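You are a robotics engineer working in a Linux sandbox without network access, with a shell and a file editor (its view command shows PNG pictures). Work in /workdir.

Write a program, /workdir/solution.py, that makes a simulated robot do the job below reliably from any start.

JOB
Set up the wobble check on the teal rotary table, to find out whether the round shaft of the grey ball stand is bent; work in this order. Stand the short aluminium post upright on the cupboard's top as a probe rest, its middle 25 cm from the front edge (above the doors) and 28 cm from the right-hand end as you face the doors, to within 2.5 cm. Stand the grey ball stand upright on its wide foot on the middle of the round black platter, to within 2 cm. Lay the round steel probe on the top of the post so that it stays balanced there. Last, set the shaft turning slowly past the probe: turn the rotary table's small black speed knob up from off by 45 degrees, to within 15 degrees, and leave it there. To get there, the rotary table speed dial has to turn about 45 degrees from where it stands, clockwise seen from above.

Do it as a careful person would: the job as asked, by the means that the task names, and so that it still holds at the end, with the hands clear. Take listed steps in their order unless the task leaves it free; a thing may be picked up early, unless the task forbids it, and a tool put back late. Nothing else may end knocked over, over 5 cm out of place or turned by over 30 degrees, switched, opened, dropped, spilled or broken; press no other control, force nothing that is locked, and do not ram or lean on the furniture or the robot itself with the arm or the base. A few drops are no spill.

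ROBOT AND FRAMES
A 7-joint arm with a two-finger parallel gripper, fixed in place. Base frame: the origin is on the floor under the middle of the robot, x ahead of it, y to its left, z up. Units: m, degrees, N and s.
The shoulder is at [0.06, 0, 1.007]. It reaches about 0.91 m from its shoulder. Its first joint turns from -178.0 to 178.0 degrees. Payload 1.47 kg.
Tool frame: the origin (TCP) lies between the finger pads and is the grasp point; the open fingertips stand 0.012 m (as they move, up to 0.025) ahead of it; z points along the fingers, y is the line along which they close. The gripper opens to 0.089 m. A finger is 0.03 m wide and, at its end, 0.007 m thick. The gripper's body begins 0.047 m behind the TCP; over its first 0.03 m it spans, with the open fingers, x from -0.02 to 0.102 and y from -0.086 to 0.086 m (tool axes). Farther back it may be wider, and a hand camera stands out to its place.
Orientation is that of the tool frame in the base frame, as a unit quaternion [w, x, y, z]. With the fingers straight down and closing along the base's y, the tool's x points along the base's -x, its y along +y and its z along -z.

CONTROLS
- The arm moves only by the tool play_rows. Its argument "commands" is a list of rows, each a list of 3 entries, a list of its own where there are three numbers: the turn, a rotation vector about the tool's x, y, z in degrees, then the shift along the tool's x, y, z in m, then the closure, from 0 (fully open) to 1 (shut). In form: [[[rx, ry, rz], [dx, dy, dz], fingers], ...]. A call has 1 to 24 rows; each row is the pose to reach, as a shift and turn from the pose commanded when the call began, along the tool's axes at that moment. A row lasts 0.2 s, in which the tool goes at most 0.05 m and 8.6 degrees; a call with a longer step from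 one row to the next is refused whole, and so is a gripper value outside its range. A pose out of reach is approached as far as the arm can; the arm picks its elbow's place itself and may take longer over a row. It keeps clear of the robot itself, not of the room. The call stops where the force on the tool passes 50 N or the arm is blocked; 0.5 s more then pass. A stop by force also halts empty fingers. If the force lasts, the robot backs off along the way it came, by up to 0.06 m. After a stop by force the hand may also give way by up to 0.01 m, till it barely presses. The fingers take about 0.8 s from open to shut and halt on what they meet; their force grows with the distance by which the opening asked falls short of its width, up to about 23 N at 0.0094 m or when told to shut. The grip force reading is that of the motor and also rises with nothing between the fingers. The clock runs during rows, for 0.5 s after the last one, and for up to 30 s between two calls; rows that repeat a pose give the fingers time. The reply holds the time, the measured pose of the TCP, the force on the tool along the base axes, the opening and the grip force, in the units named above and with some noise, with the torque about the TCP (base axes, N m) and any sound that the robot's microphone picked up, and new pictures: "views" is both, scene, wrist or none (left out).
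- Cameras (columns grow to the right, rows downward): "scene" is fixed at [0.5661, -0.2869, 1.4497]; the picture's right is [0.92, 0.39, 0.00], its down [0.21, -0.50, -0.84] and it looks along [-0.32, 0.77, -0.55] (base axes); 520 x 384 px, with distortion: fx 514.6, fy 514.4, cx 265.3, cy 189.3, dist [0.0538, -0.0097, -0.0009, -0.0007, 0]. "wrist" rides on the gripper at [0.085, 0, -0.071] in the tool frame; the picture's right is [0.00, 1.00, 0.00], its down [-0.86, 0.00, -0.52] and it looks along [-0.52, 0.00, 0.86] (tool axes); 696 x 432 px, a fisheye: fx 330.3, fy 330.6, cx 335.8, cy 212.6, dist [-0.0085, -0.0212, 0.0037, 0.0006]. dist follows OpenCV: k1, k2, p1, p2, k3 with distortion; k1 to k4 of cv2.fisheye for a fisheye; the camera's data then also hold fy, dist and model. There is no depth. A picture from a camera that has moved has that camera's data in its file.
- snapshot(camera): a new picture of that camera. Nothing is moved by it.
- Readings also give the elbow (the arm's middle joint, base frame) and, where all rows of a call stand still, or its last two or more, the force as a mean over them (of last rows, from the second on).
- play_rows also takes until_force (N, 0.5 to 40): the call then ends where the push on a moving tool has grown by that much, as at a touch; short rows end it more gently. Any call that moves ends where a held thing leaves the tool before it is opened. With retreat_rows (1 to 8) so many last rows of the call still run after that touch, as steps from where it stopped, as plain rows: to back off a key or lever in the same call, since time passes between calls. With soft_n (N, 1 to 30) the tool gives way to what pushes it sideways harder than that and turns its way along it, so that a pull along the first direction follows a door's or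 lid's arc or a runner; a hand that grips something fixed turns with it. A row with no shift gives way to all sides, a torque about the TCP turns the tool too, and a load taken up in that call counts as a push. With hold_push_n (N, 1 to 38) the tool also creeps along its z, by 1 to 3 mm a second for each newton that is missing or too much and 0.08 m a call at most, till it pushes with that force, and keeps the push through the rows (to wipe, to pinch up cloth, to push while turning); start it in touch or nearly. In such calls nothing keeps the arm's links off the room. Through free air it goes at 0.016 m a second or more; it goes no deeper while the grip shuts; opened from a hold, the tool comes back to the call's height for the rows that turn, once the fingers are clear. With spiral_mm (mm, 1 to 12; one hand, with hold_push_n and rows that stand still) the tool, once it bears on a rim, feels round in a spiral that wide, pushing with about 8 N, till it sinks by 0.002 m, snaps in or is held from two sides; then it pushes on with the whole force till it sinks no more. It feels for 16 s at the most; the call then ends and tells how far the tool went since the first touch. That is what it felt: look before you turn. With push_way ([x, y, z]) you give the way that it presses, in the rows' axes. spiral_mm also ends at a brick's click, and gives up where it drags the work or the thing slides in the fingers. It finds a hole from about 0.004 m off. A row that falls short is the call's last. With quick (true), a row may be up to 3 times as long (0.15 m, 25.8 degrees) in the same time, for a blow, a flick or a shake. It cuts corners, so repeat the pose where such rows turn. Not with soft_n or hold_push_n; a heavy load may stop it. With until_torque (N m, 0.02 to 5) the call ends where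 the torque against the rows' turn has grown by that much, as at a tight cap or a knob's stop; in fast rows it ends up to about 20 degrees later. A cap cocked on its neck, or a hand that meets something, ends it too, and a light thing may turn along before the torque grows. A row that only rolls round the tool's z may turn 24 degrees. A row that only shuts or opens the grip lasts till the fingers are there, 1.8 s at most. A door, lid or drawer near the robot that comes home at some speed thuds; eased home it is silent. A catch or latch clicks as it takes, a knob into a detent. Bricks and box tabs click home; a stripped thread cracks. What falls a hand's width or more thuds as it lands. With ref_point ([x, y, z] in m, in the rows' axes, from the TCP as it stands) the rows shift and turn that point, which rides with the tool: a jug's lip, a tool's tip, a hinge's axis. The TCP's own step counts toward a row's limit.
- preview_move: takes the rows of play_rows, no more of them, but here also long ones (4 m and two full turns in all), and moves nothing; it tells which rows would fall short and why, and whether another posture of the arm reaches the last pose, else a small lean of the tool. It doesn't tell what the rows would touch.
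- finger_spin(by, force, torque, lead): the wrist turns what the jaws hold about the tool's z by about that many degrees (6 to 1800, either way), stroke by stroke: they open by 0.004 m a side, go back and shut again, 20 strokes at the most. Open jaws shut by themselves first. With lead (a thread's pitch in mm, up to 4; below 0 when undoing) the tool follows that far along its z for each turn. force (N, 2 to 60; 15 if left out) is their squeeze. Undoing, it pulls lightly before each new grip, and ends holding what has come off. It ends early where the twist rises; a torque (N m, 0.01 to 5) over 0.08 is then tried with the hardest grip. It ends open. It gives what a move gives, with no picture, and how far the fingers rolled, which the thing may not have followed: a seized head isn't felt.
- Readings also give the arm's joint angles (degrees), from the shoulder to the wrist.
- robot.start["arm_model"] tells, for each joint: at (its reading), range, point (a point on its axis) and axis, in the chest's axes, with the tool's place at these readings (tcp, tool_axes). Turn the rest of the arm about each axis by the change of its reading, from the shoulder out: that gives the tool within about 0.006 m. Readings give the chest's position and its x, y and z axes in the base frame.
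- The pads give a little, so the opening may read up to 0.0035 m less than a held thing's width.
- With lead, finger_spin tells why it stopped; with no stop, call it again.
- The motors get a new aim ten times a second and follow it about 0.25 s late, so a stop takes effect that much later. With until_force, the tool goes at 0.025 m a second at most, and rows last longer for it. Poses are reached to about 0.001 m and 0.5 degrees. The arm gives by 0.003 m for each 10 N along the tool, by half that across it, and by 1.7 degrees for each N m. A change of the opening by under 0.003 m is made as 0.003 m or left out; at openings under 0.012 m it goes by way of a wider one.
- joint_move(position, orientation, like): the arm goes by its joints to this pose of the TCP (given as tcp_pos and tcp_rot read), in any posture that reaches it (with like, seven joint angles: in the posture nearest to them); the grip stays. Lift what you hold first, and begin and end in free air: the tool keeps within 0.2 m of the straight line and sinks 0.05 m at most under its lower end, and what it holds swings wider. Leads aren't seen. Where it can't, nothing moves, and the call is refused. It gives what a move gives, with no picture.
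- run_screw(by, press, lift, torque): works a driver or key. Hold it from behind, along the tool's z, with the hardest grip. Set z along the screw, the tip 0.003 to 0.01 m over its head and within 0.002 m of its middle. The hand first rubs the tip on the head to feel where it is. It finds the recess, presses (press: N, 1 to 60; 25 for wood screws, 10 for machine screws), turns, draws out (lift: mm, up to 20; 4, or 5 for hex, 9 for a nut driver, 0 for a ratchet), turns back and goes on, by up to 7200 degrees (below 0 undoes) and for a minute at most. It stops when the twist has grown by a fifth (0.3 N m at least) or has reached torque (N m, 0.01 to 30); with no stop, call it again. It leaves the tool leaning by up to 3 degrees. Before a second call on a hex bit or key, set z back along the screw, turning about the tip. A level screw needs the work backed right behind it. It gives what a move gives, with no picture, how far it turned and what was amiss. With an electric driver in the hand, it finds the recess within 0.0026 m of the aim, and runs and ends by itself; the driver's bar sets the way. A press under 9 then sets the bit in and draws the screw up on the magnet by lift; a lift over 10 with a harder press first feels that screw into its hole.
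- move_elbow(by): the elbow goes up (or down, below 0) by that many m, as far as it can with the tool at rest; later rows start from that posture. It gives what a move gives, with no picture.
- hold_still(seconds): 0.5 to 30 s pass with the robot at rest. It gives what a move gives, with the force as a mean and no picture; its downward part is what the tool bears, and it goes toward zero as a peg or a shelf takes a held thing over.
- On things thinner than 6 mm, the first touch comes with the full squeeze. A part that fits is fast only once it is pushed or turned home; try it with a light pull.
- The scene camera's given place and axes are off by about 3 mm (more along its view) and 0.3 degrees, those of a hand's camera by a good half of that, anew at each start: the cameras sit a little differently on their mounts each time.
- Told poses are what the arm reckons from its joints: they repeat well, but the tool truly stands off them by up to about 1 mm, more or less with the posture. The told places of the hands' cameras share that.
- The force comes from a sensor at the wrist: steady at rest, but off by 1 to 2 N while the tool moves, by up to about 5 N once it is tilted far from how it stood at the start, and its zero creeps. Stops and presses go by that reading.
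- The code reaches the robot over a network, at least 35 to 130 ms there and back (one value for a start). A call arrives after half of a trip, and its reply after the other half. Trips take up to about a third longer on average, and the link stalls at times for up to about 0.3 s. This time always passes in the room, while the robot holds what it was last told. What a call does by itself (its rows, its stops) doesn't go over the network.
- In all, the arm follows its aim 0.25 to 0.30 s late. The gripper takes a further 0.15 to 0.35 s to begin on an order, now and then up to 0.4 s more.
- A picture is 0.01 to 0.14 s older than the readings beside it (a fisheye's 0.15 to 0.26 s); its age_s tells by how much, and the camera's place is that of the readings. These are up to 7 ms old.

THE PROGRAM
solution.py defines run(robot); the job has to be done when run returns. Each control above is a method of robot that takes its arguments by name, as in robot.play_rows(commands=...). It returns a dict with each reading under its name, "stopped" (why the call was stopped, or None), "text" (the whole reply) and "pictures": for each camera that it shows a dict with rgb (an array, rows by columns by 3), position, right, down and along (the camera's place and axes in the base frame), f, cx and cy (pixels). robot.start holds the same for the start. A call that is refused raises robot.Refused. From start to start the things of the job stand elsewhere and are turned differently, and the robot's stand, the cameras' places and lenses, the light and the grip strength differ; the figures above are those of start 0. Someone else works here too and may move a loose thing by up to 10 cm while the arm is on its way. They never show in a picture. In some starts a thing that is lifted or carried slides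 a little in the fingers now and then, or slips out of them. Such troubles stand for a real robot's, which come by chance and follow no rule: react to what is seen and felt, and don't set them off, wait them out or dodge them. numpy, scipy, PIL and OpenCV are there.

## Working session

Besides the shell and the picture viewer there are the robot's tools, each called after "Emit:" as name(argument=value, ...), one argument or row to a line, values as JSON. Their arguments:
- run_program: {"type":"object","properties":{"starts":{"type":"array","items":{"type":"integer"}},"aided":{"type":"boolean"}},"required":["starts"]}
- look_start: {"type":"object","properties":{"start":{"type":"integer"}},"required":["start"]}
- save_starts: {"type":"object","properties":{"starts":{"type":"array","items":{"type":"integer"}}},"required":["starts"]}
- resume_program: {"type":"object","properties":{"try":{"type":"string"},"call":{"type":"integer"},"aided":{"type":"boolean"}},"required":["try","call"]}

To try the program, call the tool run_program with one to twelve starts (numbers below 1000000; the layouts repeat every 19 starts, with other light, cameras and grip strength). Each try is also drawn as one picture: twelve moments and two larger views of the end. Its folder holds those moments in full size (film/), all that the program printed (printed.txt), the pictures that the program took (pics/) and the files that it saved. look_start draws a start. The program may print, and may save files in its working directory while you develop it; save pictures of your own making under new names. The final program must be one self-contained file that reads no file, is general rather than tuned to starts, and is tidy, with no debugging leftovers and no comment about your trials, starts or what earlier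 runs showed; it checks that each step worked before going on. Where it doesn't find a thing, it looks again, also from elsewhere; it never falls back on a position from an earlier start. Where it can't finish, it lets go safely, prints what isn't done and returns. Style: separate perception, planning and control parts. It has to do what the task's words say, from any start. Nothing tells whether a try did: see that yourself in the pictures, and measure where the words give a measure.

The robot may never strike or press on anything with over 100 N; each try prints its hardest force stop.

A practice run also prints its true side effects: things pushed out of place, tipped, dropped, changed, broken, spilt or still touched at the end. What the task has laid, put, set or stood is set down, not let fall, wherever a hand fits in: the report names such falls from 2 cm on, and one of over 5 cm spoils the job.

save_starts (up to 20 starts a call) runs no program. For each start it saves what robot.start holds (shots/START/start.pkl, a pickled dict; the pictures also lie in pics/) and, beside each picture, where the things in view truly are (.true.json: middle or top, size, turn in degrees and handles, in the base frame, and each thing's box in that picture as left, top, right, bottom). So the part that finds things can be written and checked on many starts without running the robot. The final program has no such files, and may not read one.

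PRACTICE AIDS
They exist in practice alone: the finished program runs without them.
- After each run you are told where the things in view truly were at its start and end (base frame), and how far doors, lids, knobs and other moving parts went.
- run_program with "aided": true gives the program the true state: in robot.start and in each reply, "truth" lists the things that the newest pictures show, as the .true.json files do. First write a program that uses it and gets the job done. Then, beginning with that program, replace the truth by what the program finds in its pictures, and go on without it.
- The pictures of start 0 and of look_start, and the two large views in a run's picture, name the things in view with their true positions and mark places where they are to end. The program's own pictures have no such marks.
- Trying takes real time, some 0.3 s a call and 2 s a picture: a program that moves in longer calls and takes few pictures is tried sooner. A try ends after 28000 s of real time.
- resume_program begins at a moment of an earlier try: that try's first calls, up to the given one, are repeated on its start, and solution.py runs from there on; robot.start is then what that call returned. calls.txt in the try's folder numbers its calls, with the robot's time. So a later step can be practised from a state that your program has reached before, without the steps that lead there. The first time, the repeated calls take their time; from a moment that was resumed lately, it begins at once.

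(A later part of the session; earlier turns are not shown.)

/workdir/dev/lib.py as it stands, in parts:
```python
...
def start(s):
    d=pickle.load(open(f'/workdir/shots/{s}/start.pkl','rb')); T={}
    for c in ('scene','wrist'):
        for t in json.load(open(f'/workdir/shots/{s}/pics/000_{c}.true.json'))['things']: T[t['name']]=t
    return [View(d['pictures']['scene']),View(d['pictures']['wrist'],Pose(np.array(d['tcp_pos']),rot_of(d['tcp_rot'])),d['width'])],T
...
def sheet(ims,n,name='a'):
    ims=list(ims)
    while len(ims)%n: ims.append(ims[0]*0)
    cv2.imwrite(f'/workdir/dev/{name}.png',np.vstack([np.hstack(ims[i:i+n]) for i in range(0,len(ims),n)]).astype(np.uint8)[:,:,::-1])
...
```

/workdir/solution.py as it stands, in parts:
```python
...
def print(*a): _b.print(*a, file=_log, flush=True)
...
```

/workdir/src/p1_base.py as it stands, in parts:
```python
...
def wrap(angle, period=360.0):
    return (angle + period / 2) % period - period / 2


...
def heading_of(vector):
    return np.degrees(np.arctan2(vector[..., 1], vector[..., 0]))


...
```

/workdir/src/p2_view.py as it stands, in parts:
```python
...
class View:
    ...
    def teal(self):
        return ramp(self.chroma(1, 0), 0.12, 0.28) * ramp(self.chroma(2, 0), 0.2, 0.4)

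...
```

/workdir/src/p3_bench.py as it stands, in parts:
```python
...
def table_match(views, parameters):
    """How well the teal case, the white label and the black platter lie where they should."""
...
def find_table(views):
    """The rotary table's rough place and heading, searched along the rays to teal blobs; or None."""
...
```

Emit:
run_program(
  starts=[112,113,114,115,116,117,118,130,149,168,187,206],
)

```text
start 112: the program ran to its end; ended at 171 s after 90 calls; force stops 0; side effects: none; picture: runs/014_start112/film.png
truly, at the start (base frame, m): short aluminium post middle [0.525, 0.22, 0.924], turned 180.0 degrees; side cupboard top top [0.506, 0.72, 0.82], turned -90.0 degrees; grey ball stand middle [0.489, 0.417, 0.851], turned -146.0 degrees; platter top top [0.525, 0.22, 0.884], turned 180.0 degrees; steel probe middle [0.391, 0.408, 0.828], turned 152.0 degrees; short post top top [0.525, 0.22, 0.964], turned 168.0 degrees; rotary table speed dial middle [0.4, 0.22, 0.887], turned to 0.0 degrees (shut 0.0, open 180.0); rotary table platter middle [0.525, 0.22, 0.88], turned to -0.0 degrees (shut 0.0, open 360.0); rotary table middle [0.48, 0.22, 0.847], turned 180.0 degrees
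truly, at the end (base frame, m): short aluminium post middle [0.526, 0.349, 0.86], turned 180.0 degrees; side cupboard top top [0.506, 0.72, 0.82], turned -90.0 degrees; grey ball stand middle [0.525, 0.22, 0.915], turned -156.0 degrees; platter top top [0.525, 0.22, 0.884], turned -180.0 degrees; steel probe middle [0.527, 0.349, 0.908], turned 90.0 degrees; short post top top [0.526, 0.349, 0.9], turned 168.0 degrees; rotary table speed dial middle [0.4, 0.22, 0.887], turned to 45.1 degrees (shut 0.0, open 180.0); rotary table platter middle [0.525, 0.22, 0.88], turned to 0.1 degrees (shut 0.0, open 360.0); rotary table middle [0.48, 0.22, 0.847], turned 180.0 degrees; rotary table plug middle [0.738, 0.36, 0.95], turned -90.0 degrees; rotary table cord middle [0.681, 0.304, 0.845]; charger plug middle [0.738, 0.5, 0.95], turned -90.0 degrees; right charger spring contact middle [0.396, 0.512, 0.844], slid to -0.0 (shut 0.0, open 0.003); battery charger middle [0.42, 0.54, 0.833], turned 180.0 degrees; charger cord middle [0.624, 0.53, 0.84]; left charger spring contact middle [0.397, 0.568, 0.844], slid to -0.0 (shut 0.0, open 0.003)
truly, parts that move: rotary table speed dial turns from 0 (shut) to 180 (open) degrees: 0 at the start, 0 to 45.1 on the way, 45.1 at the end; rotary table platter turns from 0 (shut) to 360 (open) degrees: -0 at the start, -0 to 0.1 on the way, 0.1 at the end; right charger spring contact slides from 0 (shut) to 3 (open) mm: -0 at the start, -0 to -0 on the way, -0 at the end; left charger spring contact slides from 0 (shut) to 3 (open) mm: -0 at the start, -0 to -0 on the way, -0 at the end
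The wobble check is set up.; real 193; 0 slips

start 113: the program ran to its end; ended at 181 s after 91 calls; force stops 0; side effects: none; picture: runs/014_start113/film.png
truly, at the start (base frame, m): short aluminium post middle [0.531, 0.31, 0.924], turned 171.0 degrees; side cupboard top top [0.506, 0.77, 0.82], turned -90.0 degrees; grey ball stand middle [0.464, 0.418, 0.851], turned -74.0 degrees; platter top top [0.525, 0.27, 0.884], turned 180.0 degrees; steel probe middle [0.35, 0.45, 0.828], turned -90.0 degrees; short post top top [0.531, 0.31, 0.964], turned 159.0 degrees; rotary table speed dial middle [0.4, 0.27, 0.887], turned to 0.0 degrees (shut 0.0, open 180.0); rotary table platter middle [0.525, 0.27, 0.88], turned to -0.0 degrees (shut 0.0, open 360.0); rotary table middle [0.48, 0.27, 0.847], turned 180.0 degrees
truly, at the end (base frame, m): short aluminium post middle [0.527, 0.4, 0.86], turned -165.0 degrees; side cupboard top top [0.506, 0.77, 0.82], turned -90.0 degrees; grey ball stand middle [0.526, 0.271, 0.915], turned -89.0 degrees; platter top top [0.525, 0.27, 0.884], turned 180.0 degrees; steel probe middle [0.527, 0.399, 0.908], turned -90.0 degrees; short post top top [0.527, 0.4, 0.9], turned -177.0 degrees; rotary table speed dial middle [0.4, 0.27, 0.887], turned to 44.6 degrees (shut 0.0, open 180.0); rotary table platter middle [0.525, 0.27, 0.88], turned to -0.2 degrees (shut 0.0, open 360.0); rotary table middle [0.48, 0.27, 0.847], turned -180.0 degrees; rotary table plug middle [0.738, 0.41, 0.95], turned -90.0 degrees; rotary table cord middle [0.681, 0.354, 0.845]; charger plug middle [0.738, 0.55, 0.95], turned -90.0 degrees; right charger spring contact middle [0.396, 0.562, 0.844], slid to -0.0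 (shut 0.0, open 0.003); battery charger middle [0.42, 0.59, 0.833], turned -180.0 degrees; charger cord middle [0.623, 0.58, 0.84]; left charger spring contact middle [0.396, 0.618, 0.844], slid to -0.0 (shut 0.0, open 0.003)
truly, parts that move: rotary table speed dial turns from 0 (shut) to 180 (open) degrees: 0 at the start, 0 to 44.6 on the way, 44.6 at the end; rotary table platter turns from 0 (shut) to 360 (open) degrees: -0 at the start, -1 to -0 on the way, -0.2 at the end; right charger spring contact slides from 0 (shut) to 3 (open) mm: -0 at the start, -0 to -0 on the way, -0 at the end; left charger spring contact slides from 0 (shut) to 3 (open) mm: -0 at the start, -0 to -0 on the way, -0 at the end; right side cupboard door turns from 0 (shut) to 108 (open) degrees: 0 at the start, 0 to 0 on the way, 0 at the end
The wobble check is set up.; real 193; 0 slips

start 114: the program ran to its end; ended at 190 s after 103 calls; force stops 0; side effects: none; picture: runs/014_start114/film.png
truly, at the start (base frame, m): short aluminium post middle [0.509, 0.29, 0.924], turned 97.0 degrees; side cupboard top top [0.506, 0.77, 0.82], turned -90.0 degrees; grey ball stand middle [0.455, 0.419, 0.851], turned 151.0 degrees; platter top top [0.525, 0.27, 0.884], turned 180.0 degrees; steel probe middle [0.333, 0.434, 0.828], turned 106.0 degrees; short post top top [0.509, 0.29, 0.964], turned 85.0 degrees; rotary table speed dial middle [0.4, 0.27, 0.887], turned to 0.0 degrees (shut 0.0, open 180.0)
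truly, at the end (base frame, m): short aluminium post middle [0.526, 0.401, 0.86], turned 90.0 degrees; side cupboard top top [0.506, 0.77, 0.82], turned -90.0 degrees; grey ball stand middle [0.524, 0.27, 0.915], turned 136.0 degrees; platter top top [0.525, 0.27, 0.884], turned -179.0 degrees; steel probe middle [0.525, 0.401, 0.908], turned 90.0 degrees; short post top top [0.526, 0.401, 0.9], turned 78.0 degrees; rotary table speed dial middle [0.4, 0.27, 0.887], turned to 45.8 degrees (shut 0.0, open 180.0); rotary table platter middle [0.525, 0.27, 0.88], turned to 1.1 degrees (shut 0.0, open 360.0); rotary table middle [0.48, 0.27, 0.847], turned 180.0 degrees; rotary table plug middle [0.738, 0.41, 0.95], turned -90.0 degrees; rotary table cord middle [0.681, 0.354, 0.845]; charger plug middle [0.738, 0.55, 0.95], turned -90.0 degrees; battery charger middle [0.42, 0.59, 0.833], turned 180.0 degrees; charger cord middle [0.624, 0.58, 0.84]; left charger spring contact middle [0.397, 0.618, 0.844], slid to -0.0 (shut 0.0, open 0.003)
truly, parts that move: rotary table speed dial turns from 0 (shut) to 180 (open) degrees: 0 at the start, 0 to 45.8 on the way, 45.8 at the end; rotary table platter turns from 0 (shut) to 360 (open) degrees: -0 at the start, -0 to 1.1 on the way, 1.1 at the end; right charger spring contact slides from 0 (shut) to 3 (open) mm: -0 at the start, -0 to -0 on the way, -0 at the end; left charger spring contact slides from 0 (shut) to 3 (open) mm: -0 at the start, -0 to -0 on the way, -0 at the end
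No picture from one place: the rob; No picture from one place: the rob; No picture from one place: the rob; Looking again: the cupboard's edge; No picture from one place: the rob; Looking again: the rotary table's ; bench could not be measured.; The wobble check is set up.; real 182; 0 slips

start 115: the program ran to its end; ended at 182 s after 91 calls; force stops 0; side effects: none; picture: runs/014_start115/film.png
truly, at the start (base frame, m): short aluminium post middle [0.492, 0.263, 0.924], turned -111.0 degrees; side cupboard top top [0.506, 0.77, 0.82], turned -90.0 degrees; grey ball stand middle [0.455, 0.423, 0.851], turned -155.0 degrees; platter top top [0.525, 0.27, 0.884], turned 180.0 degrees; steel probe middle [0.363, 0.45, 0.828], turned 12.0 degrees; short post top top [0.492, 0.263, 0.964], turned -123.0 degrees; rotary table speed dial middle [0.4, 0.27, 0.887], turned to 0.0 degrees (shut 0.0, open 180.0); rotary table platter middle [0.525, 0.27, 0.88], turned to 0.0 degrees (shut 0.0, open 360.0)
truly, at the end (base frame, m): short aluminium post middle [0.527, 0.398, 0.86], turned -90.0 degrees; side cupboard top top [0.506, 0.77, 0.82], turned -90.0 degrees; grey ball stand middle [0.527, 0.269, 0.915], turned -170.0 degrees; platter top top [0.525, 0.27, 0.884], turned -179.0 degrees; steel probe middle [0.526, 0.395, 0.908], turned 90.0 degrees; short post top top [0.527, 0.398, 0.9], turned -102.0 degrees; rotary table speed dial middle [0.4, 0.27, 0.887], turned to 45.3 degrees (shut 0.0, open 180.0); rotary table platter middle [0.525, 0.27, 0.88], turned to 0.9 degrees (shut 0.0, open 360.0); rotary table middle [0.48, 0.27, 0.847], turned 180.0 degrees; rotary table plug middle [0.738, 0.41, 0.95], turned -90.0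 degrees; rotary table cord middle [0.681, 0.354, 0.845]; charger plug middle [0.738, 0.55, 0.95], turned -90.0 degrees; right charger spring contact middle [0.396, 0.562, 0.844], slid to -0.0 (shut 0.0, open 0.003); battery charger middle [0.42, 0.59, 0.833], turned 180.0 degrees; charger cord middle [0.624, 0.58, 0.84]; left charger spring contact middle [0.397, 0.618, 0.844], slid to -0.0 (shut 0.0, open 0.003)
truly, parts that move: rotary table speed dial turns from 0 (shut) to 180 (open) degrees: 0 at the start, 0 to 45.3 on the way, 45.3 at the end; rotary table platter turns from 0 (shut) to 360 (open) degrees: 0 at the start, 0 to 0.9 on the way, 0.9 at the end; left charger spring contact slides from 0 (shut) to 3 (open) mm: -0 at the start, -0 to -0 on the way, -0 at the end; right charger spring contact slides from 0 (shut) to 3 (open) mm: -0 at the start, -0 to -0 on the way, -0 at the end
The wobble check is set up.; real 197; 0 slips

start 116: the program ran to its end; ended at 176 s after 90 calls; force stops 0; side effects: none; picture: runs/014_start116/film.png
truly, at the start (base frame, m): short aluminium post middle [0.499, 0.292, 0.924], turned 34.0 degrees; side cupboard top top [0.506, 0.77, 0.82], turned -90.0 degrees; grey ball stand middle [0.441, 0.408, 0.851], turned 159.0 degrees; platter top top [0.525, 0.27, 0.884], turned 180.0 degrees; steel probe middle [0.35, 0.45, 0.828], turned -90.0 degrees; short post top top [0.499, 0.292, 0.964], turned 22.0 degrees; rotary table speed dial middle [0.4, 0.27, 0.887], turned to 0.0 degrees (shut 0.0, open 180.0); rotary table platter middle [0.525, 0.27, 0.88], turned to -0.0 degrees (shut 0.0, open 360.0); rotary table middle [0.48, 0.27, 0.847], turned 180.0 degrees
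truly, at the end (base frame, m): short aluminium post middle [0.527, 0.399, 0.86], turned -1.0 degrees; side cupboard top top [0.506, 0.77, 0.82], turned -90.0 degrees; grey ball stand middle [0.524, 0.271, 0.915], turned 144.0 degrees; platter top top [0.525, 0.27, 0.884], turned -179.0 degrees; steel probe middle [0.529, 0.397, 0.908], turned -90.0 degrees; short post top top [0.527, 0.399, 0.9], turned -13.0 degrees; rotary table speed dial middle [0.4, 0.27, 0.887], turned to 44.5 degrees (shut 0.0, open 180.0); rotary table platter middle [0.525, 0.27, 0.88], turned to 0.7 degrees (shut 0.0, open 360.0); rotary table middle [0.48, 0.27, 0.847], turned 180.0 degrees; rotary table plug middle [0.738, 0.41, 0.95], turned -90.0 degrees; rotary table cord middle [0.681, 0.354, 0.845]; charger plug middle [0.738, 0.55, 0.95], turned -90.0 degrees; right charger spring contact middle [0.396, 0.562, 0.844], slid to -0.0 (shut 0.0, open 0.003); battery charger middle [0.42, 0.59, 0.833], turned 180.0 degrees; charger cord middle [0.624, 0.58, 0.84]
truly, parts that move: rotary table speed dial turns from 0 (shut) to 180 (open) degrees: 0 at the start, 0 to 44.5 on the way, 44.5 at the end; rotary table platter turns from 0 (shut) to 360 (open) degrees: -0 at the start, -0.3 to 0.7 on the way, 0.7 at the end; right charger spring contact slides from 0 (shut) to 3 (open) mm: -0 at the start, -0 to -0 on the way, -0 at the end; left charger spring contact slides from 0 (shut) to 3 (open) mm: -0 at the start, -0 to -0 on the way, -0 at the end
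The wobble check is set up.; real 200; 0 slips

start 117: the program ran to its end; ended at 235 s after 120 calls; force stops 0; side effects: none; picture: runs/014_start117/film.png
truly, at the start (base frame, m): short aluminium post middle [0.508, 0.158, 0.924], turned -2.0 degrees; side cupboard top top [0.506, 0.67, 0.82], turned -90.0 degrees; grey ball stand middle [0.453, 0.362, 0.851], turned 97.0 degrees; platter top top [0.525, 0.17, 0.884], turned 180.0 degrees; steel probe middle [0.36, 0.331, 0.828], turned 55.0 degrees; short post top top [0.508, 0.158, 0.964], turned -14.0 degrees; rotary table speed dial middle [0.4, 0.17, 0.887], turned to 0.0 degrees (shut 0.0, open 180.0); rotary table platter middle [0.525, 0.17, 0.88], turned to 0.0 degrees (shut 0.0, open 360.0); rotary table middle [0.48, 0.17, 0.847], turned 180.0 degrees; rotary table plug middle [0.738, 0.31, 0.95], turned -90.0 degrees; rotary table cord middle [0.681, 0.254, 0.845]; battery charger middle [0.42, 0.49, 0.833], turned 180.0 degrees
truly, at the end (base frame, m): short aluminium post middle [0.528, 0.297, 0.86], turned 0.0 degrees; side cupboard top top [0.506, 0.67, 0.82], turned -90.0 degrees; grey ball stand middle [0.526, 0.165, 0.915], turned 67.0 degrees; platter top top [0.525, 0.17, 0.884], turned -180.0 degrees; steel probe middle [0.53, 0.291, 0.908], turned 90.0 degrees; short post top top [0.528, 0.297, 0.9], turned -12.0 degrees; rotary table speed dial middle [0.4, 0.17, 0.887], turned to 44.2 degrees (shut 0.0, open 180.0); rotary table platter middle [0.525, 0.17, 0.88], turned to 0.5 degrees (shut 0.0, open 360.0); rotary table middle [0.48, 0.17, 0.847], turned 180.0 degrees; rotary table plug middle [0.738, 0.31, 0.95], turned -90.0 degrees; rotary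 table cord middle [0.681, 0.254, 0.845]; charger plug middle [0.738, 0.45, 0.95], turned -90.0 degrees; battery charger middle [0.42, 0.49, 0.833], turned 180.0 degrees; charger cord middle [0.624, 0.48, 0.84]; left charger spring contact middle [0.396, 0.518, 0.844], slid to -0.0 (shut 0.0, open 0.003)
truly, parts that move: rotary table speed dial turns from 0 (shut) to 180 (open) degrees: 0 at the start, 0 to 44.2 on the way, 44.2 at the end; rotary table platter turns from 0 (shut) to 360 (open) degrees: 0 at the start, 0 to 0.5 on the way, 0.5 at the end; left charger spring contact slides from 0 (shut) to 3 (open) mm: -0 at the start, -0 to -0 on the way, -0 at the end; right charger spring contact slides from 0 (shut) to 3 (open) mm: -0 at the start, -0 to -0 on the way, -0 at the end; right side cupboard door turns from 0 (shut) to 108 (open) degrees: 0 at the start, 0 to 0 on the way, 0 at the end
probe is not where it was seen.; The wobble check is set up.; real 228; 1 slips

start 118: the program ran to its end; ended at 182 s after 91 calls; force stops 0; side effects: none; picture: runs/014_start118/film.png
truly, at the start (base frame, m): short aluminium post middle [0.527, 0.255, 0.924], turned -138.0 degrees; side cupboard top top [0.506, 0.72, 0.82], turned -90.0 degrees; grey ball stand middle [0.456, 0.362, 0.851], turned -107.0 degrees; platter top top [0.525, 0.22, 0.884], turned 180.0 degrees; steel probe middle [0.358, 0.389, 0.828], turned 44.0 degrees; short post top top [0.527, 0.255, 0.964], turned -150.0 degrees; rotary table speed dial middle [0.4, 0.22, 0.887], turned to 0.0 degrees (shut 0.0, open 180.0); rotary table platter middle [0.525, 0.22, 0.88], turned to -0.0 degrees (shut 0.0, open 360.0); rotary table middle [0.48, 0.22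, 0.847], turned 180.0 degrees
truly, at the end (base frame, m): short aluminium post middle [0.526, 0.349, 0.86], turned -90.0 degrees; side cupboard top top [0.506, 0.72, 0.82], turned -90.0 degrees; grey ball stand middle [0.525, 0.218, 0.915], turned -122.0 degrees; platter top top [0.525, 0.22, 0.884], turned -179.0 degrees; steel probe middle [0.524, 0.348, 0.908], turned 90.0 degrees; short post top top [0.526, 0.349, 0.9], turned -102.0 degrees; rotary table speed dial middle [0.4, 0.22, 0.887], turned to 44.8 degrees (shut 0.0, open 180.0); rotary table platter middle [0.525, 0.22, 0.88], turned to 1.4 degrees (shut 0.0, open 360.0); rotary table middle [0.48, 0.22, 0.847], turned 180.0 degrees; rotary table plug middle [0.738, 0.36, 0.95], turned -90.0 degrees; rotary table cord middle [0.681, 0.304, 0.845]; charger plug middle [0.738, 0.5, 0.95], turned -90.0 degrees; right charger spring contact middle [0.396, 0.512, 0.844], slid to -0.0 (shut 0.0, open 0.003); battery charger middle [0.42, 0.54, 0.833], turned 180.0 degrees; charger cord middle [0.624, 0.53, 0.84]; left charger spring contact middle [0.397, 0.568, 0.844], slid to -0.0 (shut 0.0, open 0.003)
truly, parts that move: rotary table speed dial turns from 0 (shut) to 180 (open) degrees: 0 at the start, 0 to 44.8 on the way, 44.8 at the end; rotary table platter turns from 0 (shut) to 360 (open) degrees: -0 at the start, -0 to 1.5 on the way, 1.4 at the end; right charger spring contact slides from 0 (shut) to 3 (open) mm: -0 at the start, -0 to -0 on the way, -0 at the end; left charger spring contact slides from 0 (shut) to 3 (open) mm: -0 at the start, -0 to -0 on the way, -0 at the end; right side cupboard door turns from 0 (shut) to 108 (open) degrees: 0 at the start, 0 to 0 on the way, 0 at the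 end
The wobble check is set up.; real 190; 0 slips

start 130: the program ran to its end; ended at 222 s after 122 calls; force stops 0; side effects: none; picture: runs/014_start130/film.png
truly, at the start (base frame, m): short aluminium post middle [0.575, 0.282, 0.924], turned 73.0 degrees; side cupboard top top [0.202, 0.584, 0.82], turned -45.0 degrees; grey ball stand middle [0.396, 0.365, 0.851], turned 121.0 degrees; platter top top [0.569, 0.244, 0.884], turned -135.0 degrees; steel probe middle [0.344, 0.271, 0.828], turned -131.0 degrees; short post top top [0.575, 0.282, 0.964], turned 61.0 degrees; rotary table speed dial middle [0.481, 0.156, 0.887], turned to 0.0 degrees (shut 0.0, open 180.0)
truly, at the end (base frame, m): short aluminium post middle [0.476, 0.335, 0.86], turned 135.0 degrees; side cupboard top top [0.202, 0.584, 0.82], turned -45.0 degrees; grey ball stand middle [0.568, 0.243, 0.915], turned 106.0 degrees; platter top top [0.569, 0.244, 0.884], turned -137.0 degrees; steel probe middle [0.476, 0.335, 0.908], turned -45.0 degrees; short post top top [0.476, 0.335, 0.9], turned 123.0 degrees; rotary table speed dial middle [0.481, 0.156, 0.887], turned to 44.6 degrees (shut 0.0, open 180.0); rotary table platter middle [0.569, 0.244, 0.88], turned to -1.8 degrees (shut 0.0, open 360.0); rotary table middle [0.537, 0.212, 0.847], turned -135.0 degrees; rotary table plug middle [0.621, 0.494, 0.95], turned -45.0 degrees; rotary table cord middle [0.619, 0.414, 0.845]; right charger spring contact middle [0.272, 0.36, 0.844], slid to -0.0 (shut 0.0, open 0.003); charger plug middle [0.522, 0.593, 0.95], turned -45.0 degrees; battery charger middle [0.268, 0.396, 0.833], turned -135.0 degrees; charger cord middle [0.419, 0.533, 0.84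]; left charger spring contact middle [0.232, 0.399, 0.844], slid to -0.0 (shut 0.0, open 0.003)
truly, parts that move: rotary table speed dial turns from 0 (shut) to 180 (open) degrees: 0 at the start, 0 to 44.6 on the way, 44.6 at the end; rotary table platter turns from 0 (shut) to 360 (open) degrees: -0 at the start, -1.8 to -0 on the way, -1.8 at the end; right charger spring contact slides from 0 (shut) to 3 (open) mm: -0 at the start, -0 to -0 on the way, -0 at the end; left charger spring contact slides from 0 (shut) to 3 (open) mm: -0 at the start, -0 to -0 on the way, -0 at the end
probe is not where it was seen.; fingers met something on their way; The wobble check is set up.; real 246; 0 slips

start 149: the program ran to its end; ended at 170 s after 93 calls; force stops 0; side effects: none; picture: runs/014_start149/film.png
truly, at the start (base frame, m): short aluminium post middle [0.575, 0.282, 0.924], turned 73.0 degrees; side cupboard top top [0.202, 0.584, 0.82], turned -45.0 degrees; grey ball stand middle [0.396, 0.365, 0.851], turned 121.0 degrees; platter top top [0.569, 0.244, 0.884], turned -135.0 degrees; steel probe middle [0.344, 0.271, 0.828], turned -131.0 degrees; short post top top [0.575, 0.282, 0.964], turned 61.0 degrees; rotary table speed dial middle [0.481, 0.156, 0.887], turned to 0.0 degrees (shut 0.0, open 180.0); rotary table platter middle [0.569, 0.244, 0.88], turned to -0.0 degrees (shut 0.0, open 360.0); rotary table middle [0.537, 0.212, 0.847], turned -135.0 degrees; rotary table plug middle [0.621, 0.494, 0.95], turned -45.0 degrees; battery charger middle [0.269, 0.396, 0.833], turned -135.0 degrees; left charger spring contact middle [0.232, 0.399, 0.844], slid to -0.0 (shut 0.0, open 0.003); charger plug middle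 [0.522, 0.593, 0.95], turned -45.0 degrees; rotary table cord middle [0.619, 0.414, 0.845]; charger cord middle [0.419, 0.533, 0.84]
truly, at the end (base frame, m): short aluminium post middle [0.48, 0.335, 0.86], turned 135.0 degrees; side cupboard top top [0.202, 0.584, 0.82], turned -45.0 degrees; grey ball stand middle [0.57, 0.24, 0.915], turned 106.0 degrees; platter top top [0.569, 0.244, 0.884], turned -138.0 degrees; steel probe middle [0.481, 0.333, 0.908], turned -45.0 degrees; short post top top [0.48, 0.335, 0.9], turned 123.0 degrees; rotary table speed dial middle [0.481, 0.156, 0.887], turned to 45.5 degrees (shut 0.0, open 180.0); rotary table platter middle [0.569, 0.244, 0.88], turned to -3.3 degrees (shut 0.0, open 360.0); rotary table middle [0.537, 0.212, 0.847], turned -135.0 degrees; rotary table plug middle [0.621, 0.494, 0.95], turned -45.0 degrees; rotary table cord middle [0.619, 0.414, 0.845]; charger plug middle [0.522, 0.593, 0.95], turned -45.0 degrees; right charger spring contact middle [0.272, 0.359, 0.844], slid to -0.0 (shut 0.0, open 0.003); battery charger middle [0.269, 0.396, 0.833], turned -135.0 degrees; charger cord middle [0.419, 0.533, 0.84]; left charger spring contact middle [0.232, 0.399, 0.844], slid to -0.0 (shut 0.0, open 0.003)
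truly, parts that move: rotary table speed dial turns from 0 (shut) to 180 (open) degrees: 0 at the start, 0 to 45.5 on the way, 45.5 at the end; rotary table platter turns from 0 (shut) to 360 (open) degrees: -0 at the start, -3.3 to -0 on the way, -3.3 at the end; left charger spring contact slides from 0 (shut) to 3 (open) mm: -0 at the start, -0 to -0 on the way, -0 at the end; right charger spring contact slides from 0 (shut) to 3 (open) mm: -0 at the start, -0 to -0 on the way, -0 at the end
The wobble check is set up.; real 188; 0 slips

start 168: the program ran to its end; ended at 210 s after 111 calls; force stops 0; side effects: none; picture: runs/014_start168/film.png
truly, at the start (base frame, m): short aluminium post middle [0.575, 0.282, 0.924], turned 73.0 degrees; side cupboard top top [0.202, 0.584, 0.82], turned -45.0 degrees; grey ball stand middle [0.396, 0.365, 0.851], turned 121.0 degrees; platter top top [0.569, 0.244, 0.884], turned -135.0 degrees; steel probe middle [0.344, 0.271, 0.828], turned -131.0 degrees; short post top top [0.575, 0.282, 0.964], turned 61.0 degrees; rotary table speed dial middle [0.481, 0.156, 0.887], turned to 0.0 degrees (shut 0.0, open 180.0)
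truly, at the end (base frame, m): short aluminium post middle [0.477, 0.338, 0.86], turned 135.0 degrees; side cupboard top top [0.202, 0.584, 0.82], turned -45.0 degrees; grey ball stand middle [0.568, 0.244, 0.915], turned 106.0 degrees; platter top top [0.569, 0.244, 0.884], turned -135.0 degrees; steel probe middle [0.473, 0.341, 0.908], turned -45.0 degrees; short post top top [0.477, 0.338, 0.9], turned 123.0 degrees; rotary table speed dial middle [0.481, 0.156, 0.887], turned to 44.5 degrees (shut 0.0, open 180.0); rotary table platter middle [0.569, 0.244, 0.88], turned to 0.2 degrees (shut 0.0, open 360.0); rotary table middle [0.537, 0.212, 0.847], turned -135.0 degrees; rotary table plug middle [0.621, 0.494, 0.95], turned -45.0 degrees; rotary table cord middle [0.619, 0.414, 0.845]; charger plug middle [0.522, 0.593, 0.95], turned -45.0 degrees; right charger spring contact middle [0.272, 0.359, 0.844], slid to -0.0 (shut 0.0, open 0.003); battery charger middle [0.269, 0.396, 0.833], turned -135.0 degrees; charger cord middle [0.419, 0.533, 0.84]; left charger spring contact middle [0.232, 0.399, 0.844], slid to -0.0 (shut 0.0, open 0.003)
truly, parts that move: rotary table speed dial turns from 0 (shut) to 180 (open) degrees: 0 at the start, 0 to 44.5 on the way, 44.5 at the end; rotary table platter turns from 0 (shut) to 360 (open) degrees: -0 at the start, -0.1 to 0.2 on the way, 0.2 at the end; right charger spring contact slides from 0 (shut) to 3 (open) mm: -0 at the start, -0 to -0 on the way, -0 at the end; left charger spring contact slides from 0 (shut) to 3 (open) mm: -0 at the start, -0 to -0 on the way, -0 at the end
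The wobble check is set up.; real 238; 1 slips

start 187: the program ran to its end; ended at 181 s after 92 calls; force stops 0; side effects: none; picture: runs/014_start187/film.png
truly, at the start (base frame, m): short aluminium post middle [0.575, 0.282, 0.924], turned 73.0 degrees; side cupboard top top [0.202, 0.584, 0.82], turned -45.0 degrees; grey ball stand middle [0.396, 0.365, 0.851], turned 121.0 degrees; platter top top [0.569, 0.244, 0.884], turned -135.0 degrees; steel probe middle [0.344, 0.271, 0.828], turned -131.0 degrees; short post top top [0.575, 0.282, 0.964], turned 61.0 degrees; rotary table speed dial middle [0.481, 0.156, 0.887], turned to 0.0 degrees (shut 0.0, open 180.0); battery charger middle [0.269, 0.396, 0.833], turned -135.0 degrees
truly, at the end (base frame, m): short aluminium post middle [0.477, 0.337, 0.86], turned 45.0 degrees; side cupboard top top [0.202, 0.584, 0.82], turned -45.0 degrees; grey ball stand middle [0.569, 0.243, 0.915], turned 106.0 degrees; platter top top [0.569, 0.244, 0.884], turned -134.0 degrees; steel probe middle [0.476, 0.337, 0.908], turned -45.0 degrees; short post top top [0.477, 0.337, 0.9], turned 33.0 degrees; rotary table speed dial middle [0.481, 0.156, 0.887], turned to 45.6 degrees (shut 0.0, open 180.0); rotary table platter middle [0.569, 0.244, 0.88], turned to 0.6 degrees (shut 0.0, open 360.0); rotary table middle [0.537, 0.212, 0.847], turned -135.0 degrees; rotary table plug middle [0.621, 0.494, 0.95], turned -45.0 degrees; rotary table cord middle [0.62, 0.414, 0.845]; charger plug middle [0.522, 0.593, 0.95], turned -45.0 degrees; battery charger middle [0.269, 0.396, 0.833], turned -135.0 degrees; charger cord middle [0.419, 0.533, 0.84]; left charger spring contact middle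 [0.232, 0.399, 0.844], slid to -0.0 (shut 0.0, open 0.003)
truly, parts that move: rotary table speed dial turns from 0 (shut) to 180 (open) degrees: 0 at the start, 0 to 45.9 on the way, 45.6 at the end; rotary table platter turns from 0 (shut) to 360 (open) degrees: -0 at the start, -0 to 0.6 on the way, 0.6 at the end; left charger spring contact slides from 0 (shut) to 3 (open) mm: -0 at the start, -0 to -0 on the way, -0 at the end; right charger spring contact slides from 0 (shut) to 3 (open) mm: -0 at the start, -0 to -0 on the way, -0 at the end
The wobble check is set up.; real 190; 0 slips

start 206: the program ran to its end; ended at 265 s after 141 calls; force stops 0; side effects: none; picture: runs/014_start206/film.png
truly, at the start (base frame, m): short aluminium post middle [0.575, 0.282, 0.924], turned 73.0 degrees; side cupboard top top [0.202, 0.584, 0.82], turned -45.0 degrees; grey ball stand middle [0.396, 0.365, 0.851], turned 121.0 degrees; platter top top [0.569, 0.244, 0.884], turned -135.0 degrees; steel probe middle [0.344, 0.271, 0.828], turned -131.0 degrees; short post top top [0.575, 0.282, 0.964], turned 61.0 degrees; rotary table speed dial middle [0.481, 0.156, 0.887], turned to 0.0 degrees (shut 0.0, open 180.0); white rechargeable battery middle [0.14, 0.454, 0.831], turned -135.0 degrees; battery charger middle [0.269, 0.396, 0.833], turned -135.0 degrees; white rechargeable battery middle [0.112, 0.482, 0.831], turned -135.0 degrees
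truly, at the end (base frame, m): short aluminium post middle [0.476, 0.337, 0.86], turned 135.0 degrees; side cupboard top top [0.202, 0.584, 0.82], turned -45.0 degrees; grey ball stand middle [0.569, 0.244, 0.915], turned 107.0 degrees; platter top top [0.569, 0.244, 0.884], turned -136.0 degrees; steel probe middle [0.475, 0.339, 0.908], turned -45.0 degrees; short post top top [0.476, 0.337, 0.9], turned 123.0 degrees; rotary table speed dial middle [0.481, 0.156, 0.887], turned to 46.0 degrees (shut 0.0, open 180.0); rotary table platter middle [0.569, 0.244, 0.88], turned to -0.9 degrees (shut 0.0, open 360.0); rotary table middle [0.537, 0.212, 0.847], turned -135.0 degrees; rotary table plug middle [0.621, 0.494, 0.95], turned -45.0 degrees; rotary table cord middle [0.62, 0.414, 0.845]; right charger spring contact middle [0.272, 0.359, 0.844], slid to -0.0 (shut 0.0, open 0.003); charger plug middle [0.522, 0.593, 0.95], turned -45.0 degrees; battery charger middle [0.269, 0.396, 0.833], turned -135.0 degrees; charger cord middle [0.419, 0.533, 0.84]; left charger spring contact middle [0.232, 0.399, 0.844], slid to -0.0 (shut 0.0, open 0.003)
truly, parts that move: rotary table speed dial turns from 0 (shut) to 180 (open) degrees: 0 at the start, 0 to 46 on the way, 46 at the end; rotary table platter turns from 0 (shut) to 360 (open) degrees: -0 at the start, -1.2 to -0 on the way, -0.9 at the end; right charger spring contact slides from 0 (shut) to 3 (open) mm: -0 at the start, -0 to -0 on the way, -0 at the end; left charger spring contact slides from 0 (shut) to 3 (open) mm: -0 at the start, -0 to -0 on the way, -0 at the end
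ball stand is not where it was see; The wobble check is set up.; real 250; 2 slips
```

```bash
cd /workdir; head -32 runs/014_start114/log.txt | cut -c1-260; echo; grep -B16 -A12 "fingers met" runs/014_start130/log.txt | grep -v -E "set_opening<views|fly<views|rise_to<views" | sed -E 's/ q\[[^]]*\]//' | cut -c1-200
```

```text
1 joint_move fly<views_from<learn_bench<survey<work REFUSED it found no way there; nothing moved
No picture from one place: the robot refused: it found no way there; nothing moved.
2 joint_move fly<views_from<learn_bench<survey<work REFUSED it found no way there; nothing moved
No picture from one place: the robot refused: it found no way there; nothing moved.
3 joint_move fly<views_from<learn_bench<survey<work REFUSED it found no way there; nothing moved
No picture from one place: the robot refused: it found no way there; nothing moved.
4 fly<views_from<learn_bench<survey<work t4.7 p[0.5289,0.2852,1.1347] a[0.0,30.0,0.0] F[0.2,-0.2,-0.4] w0.0889 q[47,-5,-9,105,-22,58,46]   
5 SNAP 0 view<views_from<learn_bench<survey<work 
      table [0.5253 0.2698 0.8793] -89.6 mount [-0.     -0.      0.      0.0013 -0.0005  0.    ]
Looking again: the cupboard's edges are not seen well enough.
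6 fly<views_from<learn_bench<survey<work t7.0 p[0.6765,0.3586,1.0498] a[-30.0,40.0,-0.0] F[0.5,-0.1,-0.7] w0.0889 q[45,39,-6,59,-36,70,79]   
7 SNAP 1 view<views_from<learn_bench<survey<work 
8 joint_move fly<views_from<learn_bench<survey<work REFUSED it found no way there; nothing moved
No picture from one place: the robot refused: it found no way there; nothing moved.
Looking again: the rotary table's edges are not seen well enough.
Trouble: the bench could not be measured.
9 rise_to<let_go<work<_w t8.9 p[0.6767,0.3589,1.093] a[-30.0,40.0,0.0] F[0.9,-0.1,-0.5] w0.0889 q[45,41,-6,50,-34,77,74]   
10 fly<look_around<learn_bench<survey<work t11.8 p[0.3899,-0.0002,1.2564] a[0.0,50.0,-0.0] F[0.6,0.3,-0.8] w0.0889 q[0,-59,0,136,0,53,0]   
11 SNAP 2 view<look_around<learn_bench<survey<work 
12 SNAP 3 view<look_around<learn_bench<survey<work 
13 fly<views_from<learn_bench<survey<work t16.0 p[0.4293,0.2742,1.1009] a[-78.0,25.0,0.0] F[0.2,0.1,-0.1] w0.0889 q[48,8,0,86,-20,100,125]   
14 SNAP 4 view<views_from<learn_bench<survey<work 
15 fly<views_from<learn_bench<survey<work t18.0 p[0.3189,0.2452,1.0936] a[1.0,35.0,-0.0] F[0.5,0.2,-0.5] w0.0889 q[92,-45,-21,139,-49,78,83]   
16 SNAP 5 view<views_from<learn_bench<survey<work 
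17 fly<views_from<learn_bench<survey<work t20.0 p[0.2886,0.4638,1.1626] a[2.0,38.0,-0.0] F[0.7,-0.2,-0.7] w0.0889 q[52,-2,27,97,-37,78,83]   
18 SNAP 6 view<views_from<learn_bench<survey<work 
19 fly<views_from<learn_bench<survey<work t24.1 p[0.4782,0.2611,1.1373] a[92.0,30.0,0.0] F[-0.6,0.7,-0.3] w0.0889 q[40,-7,-19,103,27,75,-76]   
20 SNAP 7 view<views_from<learn_bench<survey<work 
      table [0.5247 0.2693 0.8817] -0.2 mount [-0.0002  0.0003 -0.0006 -0.0219  0.0117  0.0022]
      corner [0.2752 0.1201 0.8177] -0.2 goal [0.5261 0.3993 0.8177]
      search post 22s [0.509,0.289,0.922] ax[0.0,0.0,1.0] 0.84 | [0.28,0.699,0.838] ax[0.02,1.0,0.0] 0.45 | [0.493,0.302,0.922] ax[0.0,0.0,1.0] 0.44
      search ball stand 3s [0.455,0.419,0.849] ax[0.0,0.0,1.0] 0.96 | [0.455,0.419,0.849] ax[0.0,0.0,1.0] 0.96 | [0.455,0.419,0.849] ax[0.0,0.0,1.0] 0.96

66 SNAP 16 view<views_from<survey<work<_w 
68 SNAP 17 view<views_from<survey<work<_w 
      refit post [0.476,0.334,0.856] ax[0.0,0.0,1.0] 0.76
      refit ball stand [0.566,0.24,0.911] ax[0.0,0.0,1.0] 0.86
      search probe 9s [0.346,0.359,0.824] ax[0.65,0.76,0.0] 0.86 | [0.345,0.359,0.824] ax[0.64,0.77,0.0] 0.85 | [0.445,0.551,0.824] ax[0.99,0.14,0.0] 0.50
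69 preview would fall short: row 8, 9, 10 (row 8: joint 7 at its end (1 is at the shoulder); short by 0.008 m and 59.0 degrees; another posture of the arm reache
70 preview every row is in reach
71 move<take<bring<work t143.8 p[0.3463,0.3605,0.9531] a[49.0,0.0,-0.0] F[0.2,-0.3,0.3] w0.0456   
72 SNAP 18 view<look<take<bring<work 
      refit probe [0.345,0.359,0.824] ax[0.63,0.77,0.0] 1.04
73 move<take<bring<work t145.8 p[0.3451,0.3598,0.867] a[51.0,-0.0,0.0] F[0.4,-0.1,0.3] w0.0456   
74 SNAP 19 view<look<take<bring<work 
      refit probe [0.344,0.357,0.824] ax[0.62,0.78,0.0] 0.84
75 feel_down<take<bring<work t147.2 p[0.3453,0.3598,0.8666] a[51.0,0.0,-0.0] F[0.2,-0.6,1.0] w0.0456 STOP stopped in row 3: the force on the tool changed by as much a  
76 feel_down<take<bring<work t148.5 p[0.3453,0.3598,0.8666] a[51.0,-0.0,0.0] F[0.4,-0.1,0.5] w0.0456 STOP stopped in row 4: the force on the tool changed by as much a  
Trouble: the fingers met something on their way to the probe.
77 rise_to<let_go<work<_w t152.2 p[0.3447,0.3591,1.0776] a[51.0,-0.0,-0.0] F[0.4,-0.1,0.0] w0.0456   
80 SNAP 20 view<views_from<survey<work<_w 
82 SNAP 21 view<views_from<survey<work<_w 
      refit post [0.476,0.333,0.856] ax[0.0,0.0,1.0] 0.77
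      refit ball stand [0.567,0.241,0.911] ax[0.0,0.0,1.0] 0.87
      refit probe [0.345,0.359,0.824] ax[0.64,0.77,0.0] 0.85
83 preview would fall short: row 7, 8, 9 (row 7: joint 7 at its end (1 is at the shoulder); short by 0.01 m and 64.0 degrees; another posture of the arm reaches
84 preview every row is in reach
85 move<take<bring<work t164.6 p[0.3713,0.3919,0.9536] a[50.0,-0.0,0.0] F[0.2,-0.7,0.1] w0.0461   
```

```bash
cd /workdir; ls runs/014_start114 runs/014_start114/pics | head -30; python3 - <<'EOF'
import cv2,glob,numpy as np
f=sorted(glob.glob('/workdir/runs/014_start114/pics/000*.png')); print(f)
ims=[cv2.imread(x) for x in f]
if ims:
    H=max(i.shape[0] for i in ims); cv2.imwrite('/workdir/dev/a.png',np.hstack([np.pad(i,((0,H-i.shape[0]),(0,0),(0,0))) for i in ims]))
EOF
```

```text
runs/014_start114:
calls.txt
film
film.png
log.pkl
log.txt
pics
printed.txt
solution.py

runs/014_start114/pics:
000_scene.json
000_scene.png
000_wrist.json
000_wrist.png
005_wrist.json
005_wrist.png
008_wrist.json
008_wrist.png
012_wrist.json
012_wrist.png
013_scene.json
013_scene.png
015_wrist.json
015_wrist.png
018_wrist.json
018_wrist.png
020_wrist.json
020_wrist.png
023_wrist.json
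['/workdir/runs/014_start114/pics/000_scene.png', '/workdir/runs/014_start114/pics/000_wrist.png']
```

Emit:
save_starts(
  starts=[114],
)

```text
shots/114: start.pkl, pics/000_scene.true.json, pics/000_wrist.true.json
```

View /workdir/dev/a.png

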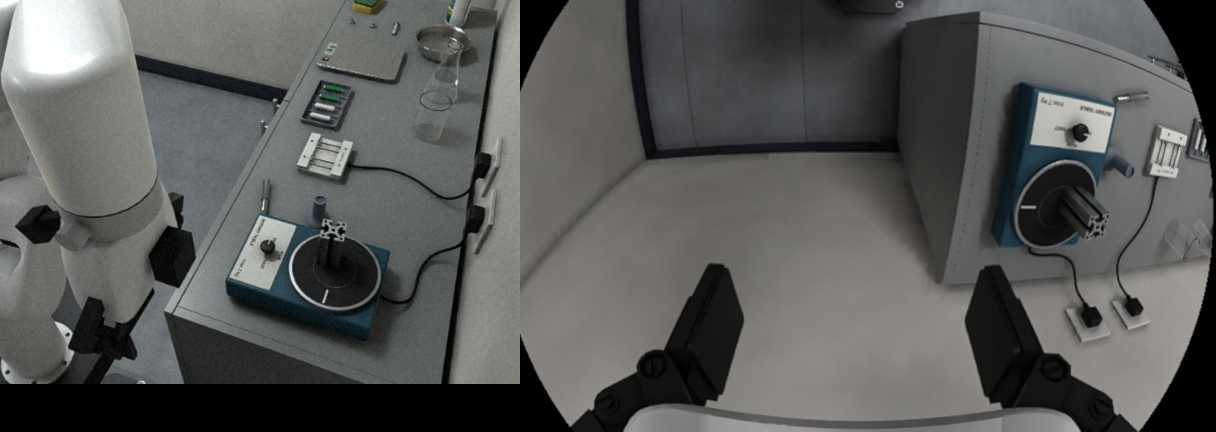

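```bash
cd /workdir; cat > dev/t23.py <<'EOF'
import sys,time,os; sys.path.insert(0,'/workdir/dev')
from lib import *
for s in sys.argv[1:]:
    V,T=start(int(s)); t=time.time(); r=find_table(V)
    p=np.array(T['platter top']['top'] if 'top' in T['platter top'] else T['platter top']['centre']); d=T['rotary table speed dial']['centre'] if 'rotary table speed dial' in T else None
    h=heading_of(p-np.array(d)) if d else 0.0
    true=np.r_[p,h]; 
    print(s, None if r is None else (r.round(3), table_match(V,r[None]).round(2)), 'true',true.round(3), table_match(V,true[None]).round(2), [table_match([v],true[None]).round(2) for v in V], round(time.time()-t,1))
EOF
python3 dev/t23.py 114; ls shots | tr '\n' ' '; grep -n "" runs/014_start130/log.txt | sed -n '/^[0-9]*:85 /,/^[0-9]*:100 /p' | cut -c1-190
```

```text
114 (array([5.17000e-01, 2.45000e-01, 9.03000e-01, 2.70392e+02]), array([0.46])) true [0.525 0.27  0.884 0.   ] [0.44] [array([0.34]), array([0.43])] 0.9
0 1 10 11 114 12 13 14 15 16 17 18 2 3 4 5 6 7 8 9 112:85 move<take<bring<work t164.6 p[0.3713,0.3919,0.9536] a[50.0,-0.0,0.0] F[0.2,-0.7,0.1] w0.0461 q[21,8,32,111,-4,62,4]   
113:86 SNAP 22 view<look<take<bring<work 
114:      refit probe [0.345,0.358,0.824] ax[0.62,0.78,0.0] 1.00
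115:87 move<take<bring<work t166.6 p[0.3717,0.3909,0.867] a[51.0,-0.0,-0.0] F[0.2,0.5,0.2] w0.0461 q[19,15,34,118,-11,50,8]   
116:88 SNAP 23 view<look<take<bring<work 
117:      refit probe [0.344,0.358,0.824] ax[0.64,0.77,0.0] 0.92
118:89 feel_down<take<bring<work t171.2 p[0.3713,0.3911,0.8425] a[51.0,-0.0,0.0] F[0.1,-0.4,0.9] w0.0461 q[20,18,33,120,-14,46,10] STOP stopped in row 19: the force on the tool changed by as
119:90 feel_down<take<bring<work t172.5 p[0.3714,0.3912,0.8425] a[51.0,-0.0,0.0] F[0.3,-0.3,0.7] w0.0461 q[20,18,33,120,-14,46,10] STOP stopped in row 3: the force on the tool changed by as 
120:91 move<take<bring<work t173.3 p[0.3712,0.3911,0.8464] a[51.0,0.0,-0.0] F[0.4,-0.2,0.4] w0.0461 q[19,18,34,119,-13,47,10]   
121:92 set_opening<close_on<take<bring t174.7 p[0.3712,0.3913,0.8465] a[51.0,0.0,-0.0] F[0.2,-0.2,0.4] w0.0128 q[19,18,34,119,-13,47,10]   
122:93 rise_to<carry<put<bring t176.5 p[0.3713,0.3906,0.9353] a[51.0,0.0,-0.0] F[0.3,-0.1,-1.0] w0.0128 q[18,9,36,113,-6,59,5]   
123:94 move<carry<put<bring t179.5 p[0.446,0.3635,0.9354] a[135.0,-0.0,-0.0] F[0.2,-0.1,-0.9] w0.0128 q[7,16,40,106,-12,62,-83]   
124:95 feel_down<carry<put<bring t181.7 p[0.4462,0.364,0.9262] a[135.0,-0.0,-0.0] F[0.2,-0.1,0.3] w0.0128 q[8,17,40,107,-13,61,-82] STOP stopped in row 8: the force on the tool changed by as
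125:96 feel_down<carry<put<bring t183.1 p[0.4464,0.3638,0.9265] a[135.0,0.0,-0.0] F[0.0,-0.4,0.8] w0.0128 q[7,17,40,107,-12,60,-82] STOP stopped in row 4: the force on the tool changed by as
126:97 set_opening<release<carry<put t184.3 p[0.4464,0.3638,0.9264] a[135.0,0.0,-0.0] F[0.3,-0.2,0.2] w0.0184 q[7,17,40,107,-13,61,-83]   
127:98 set_opening<release<carry<put t185.3 p[0.4464,0.3638,0.9265] a[135.0,0.0,-0.0] F[0.4,-0.1,0.3] w0.0264 q[7,17,40,107,-12,61,-83]   
128:99 rise_to<carry<put<bring t186.9 p[0.4464,0.3632,0.9959] a[135.0,0.0,-0.0] F[0.3,-0.1,0.1] w0.0264 q[7,14,41,99,-9,71,-85]   
129:100 rise_to<views_from<survey<work t188.1 p[0.4462,0.3631,1.0788] a[135.0,0.0,-0.0] F[0.8,0.0,0.0] w0.0264 q[8,13,41,86,-9,84,-86]   
```

Emit:
save_starts(
  starts=[300,301,302,303,304,305,306,307,308,309,310,311,312,313,314,315,316,317,318,319],
)

```text
shots/300: start.pkl, pics/000_scene.true.json, pics/000_wrist.true.json
shots/301: start.pkl, pics/000_scene.true.json, pics/000_wrist.true.json
shots/302: start.pkl, pics/000_scene.true.json, pics/000_wrist.true.json
shots/303: start.pkl, pics/000_scene.true.json, pics/000_wrist.true.json
shots/304: start.pkl, pics/000_scene.true.json, pics/000_wrist.true.json
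shots/305: start.pkl, pics/000_scene.true.json, pics/000_wrist.true.json
shots/306: start.pkl, pics/000_scene.true.json, pics/000_wrist.true.json
shots/307: start.pkl, pics/000_scene.true.json, pics/000_wrist.true.json
shots/308: start.pkl, pics/000_scene.true.json, pics/000_wrist.true.json
shots/309: start.pkl, pics/000_scene.true.json, pics/000_wrist.true.json
shots/310: start.pkl, pics/000_scene.true.json, pics/000_wrist.true.json
shots/311: start.pkl, pics/000_scene.true.json, pics/000_wrist.true.json
shots/312: start.pkl, pics/000_scene.true.json, pics/000_wrist.true.json
shots/313: start.pkl, pics/000_scene.true.json, pics/000_wrist.true.json
shots/314: start.pkl, pics/000_scene.true.json, pics/000_wrist.true.json
shots/315: start.pkl, pics/000_scene.true.json, pics/000_wrist.true.json
shots/316: start.pkl, pics/000_scene.true.json, pics/000_wrist.true.json
shots/317: start.pkl, pics/000_scene.true.json, pics/000_wrist.true.json
shots/318: start.pkl, pics/000_scene.true.json, pics/000_wrist.true.json
shots/319: start.pkl, pics/000_scene.true.json, pics/000_wrist.true.json
```

Emit:
save_starts(
  starts=[320,321,322,323,324,325,326,327,328,329,330,331,332,333,334,335,336,337,338,339],
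)

```text
shots/320: start.pkl, pics/000_scene.true.json, pics/000_wrist.true.json
shots/321: start.pkl, pics/000_scene.true.json, pics/000_wrist.true.json
shots/322: start.pkl, pics/000_scene.true.json, pics/000_wrist.true.json
shots/323: start.pkl, pics/000_scene.true.json, pics/000_wrist.true.json
shots/324: start.pkl, pics/000_scene.true.json, pics/000_wrist.true.json
shots/325: start.pkl, pics/000_scene.true.json, pics/000_wrist.true.json
shots/326: start.pkl, pics/000_scene.true.json, pics/000_wrist.true.json
shots/327: start.pkl, pics/000_scene.true.json, pics/000_wrist.true.json
shots/328: start.pkl, pics/000_scene.true.json, pics/000_wrist.true.json
shots/329: start.pkl, pics/000_scene.true.json, pics/000_wrist.true.json
shots/330: start.pkl, pics/000_scene.true.json, pics/000_wrist.true.json
shots/331: start.pkl, pics/000_scene.true.json, pics/000_wrist.true.json
shots/332: start.pkl, pics/000_scene.true.json, pics/000_wrist.true.json
shots/333: start.pkl, pics/000_scene.true.json, pics/000_wrist.true.json
shots/334: start.pkl, pics/000_scene.true.json, pics/000_wrist.true.json
shots/335: start.pkl, pics/000_scene.true.json, pics/000_wrist.true.json
shots/336: start.pkl, pics/000_scene.true.json, pics/000_wrist.true.json
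shots/337: start.pkl, pics/000_scene.true.json, pics/000_wrist.true.json
shots/338: start.pkl, pics/000_scene.true.json, pics/000_wrist.true.json
shots/339: start.pkl, pics/000_scene.true.json, pics/000_wrist.true.json
```

```bash
cd /workdir; cat > dev/t23.py <<'EOF'
import sys,time,os; sys.path.insert(0,'/workdir/dev')
from lib import *
def truth(T):
    p=np.array(T['platter top']['top'] if 'top' in T['platter top'] else T['platter top']['centre'])
    return np.r_[p,wrap(T['platter top']['yaw']+180)]
if __name__=='__main__':
  o=[]
  for s in sys.argv[1:] or sorted(os.listdir('shots'),key=int):
    V,T=start(int(s)); t=time.time(); r=find_table(V); true=truth(T)
    if r is None: o.append(f'{s}:NONE'); continue
    e=1000*np.linalg.norm((r-true)[:3]); h=wrap(r[3]-true[3])
    o.append(f"{s}:{e:.0f}mm/{h:.0f}/{table_match(V,r[None])[0]:.2f}"+('!!' if e>30 or abs(h)>10 else ''))
  print(' '.join(o), round(time.time()-t,1))
EOF
python3 dev/t23.py
python3 - <<'EOF'
import sys; sys.path.insert(0,'/workdir/dev')
from lib import *
V,T=start(114)
ims=[np.pad(np.repeat(255*v.teal[...,None],3,2),((0,432-v.teal.shape[0]),(0,696-v.teal.shape[1]),(0,0))) for v in V]
sheet(ims,2)
EOF
```

```text
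0:6mm/-1/0.50 1:7mm/-0/0.60 2:7mm/-1/0.48 3:7mm/0/0.52 4:9mm/0/0.51 5:7mm/-0/0.59 6:8mm/0/0.63 7:9mm/-0/0.60 8:9mm/0/0.59 9:6mm/-0/0.54 10:7mm/-0/0.53 11:10mm/-0/0.61 12:6mm/-0/0.52 13:8mm/0/0.56 14:5mm/-1/0.52 15:15mm/-1/0.50 16:9mm/0/0.59 17:6mm/-0/0.59 18:17mm/0/0.64 114:32mm/-90/0.46!! 300:15mm/-2/0.57 301:8mm/1/0.51 302:6mm/0/0.61 303:6mm/91/0.49!! 304:6mm/-0/0.56 305:5mm/-0/0.59 306:12mm/-1/0.54 307:11mm/0/0.57 308:5mm/0/0.55 309:9mm/-0/0.52 310:7mm/0/0.58 311:5mm/0/0.56 312:8mm/-0/0.61 313:7mm/-0/0.57 314:7mm/-91/0.45!! 315:10mm/-1/0.51 316:20mm/-0/0.63 317:5mm/-0/0.55 318:12mm/-0/0.54 319:11mm/-0/0.64 320:6mm/-1/0.54 321:6mm/-0/0.56 322:8mm/0/0.50 323:8mm/0/0.58 324:4mm/-0/0.57 325:8mm/-0/0.62 326:6mm/-0/0.61 327:7mm/0/0.61 328:4mm/-0/0.58 329:9mm/-0/0.59 330:15mm/-0/0.51 331:12mm/-0/0.53 332:8mm/-1/0.51 333:5mm/-0/0.63 334:16mm/0/0.61 335:4mm/-0/0.58 336:9mm/-0/0.57 337:6mm/0/0.57 338:3mm/0/0.63 339:8mm/91/0.51!! 0.8
```

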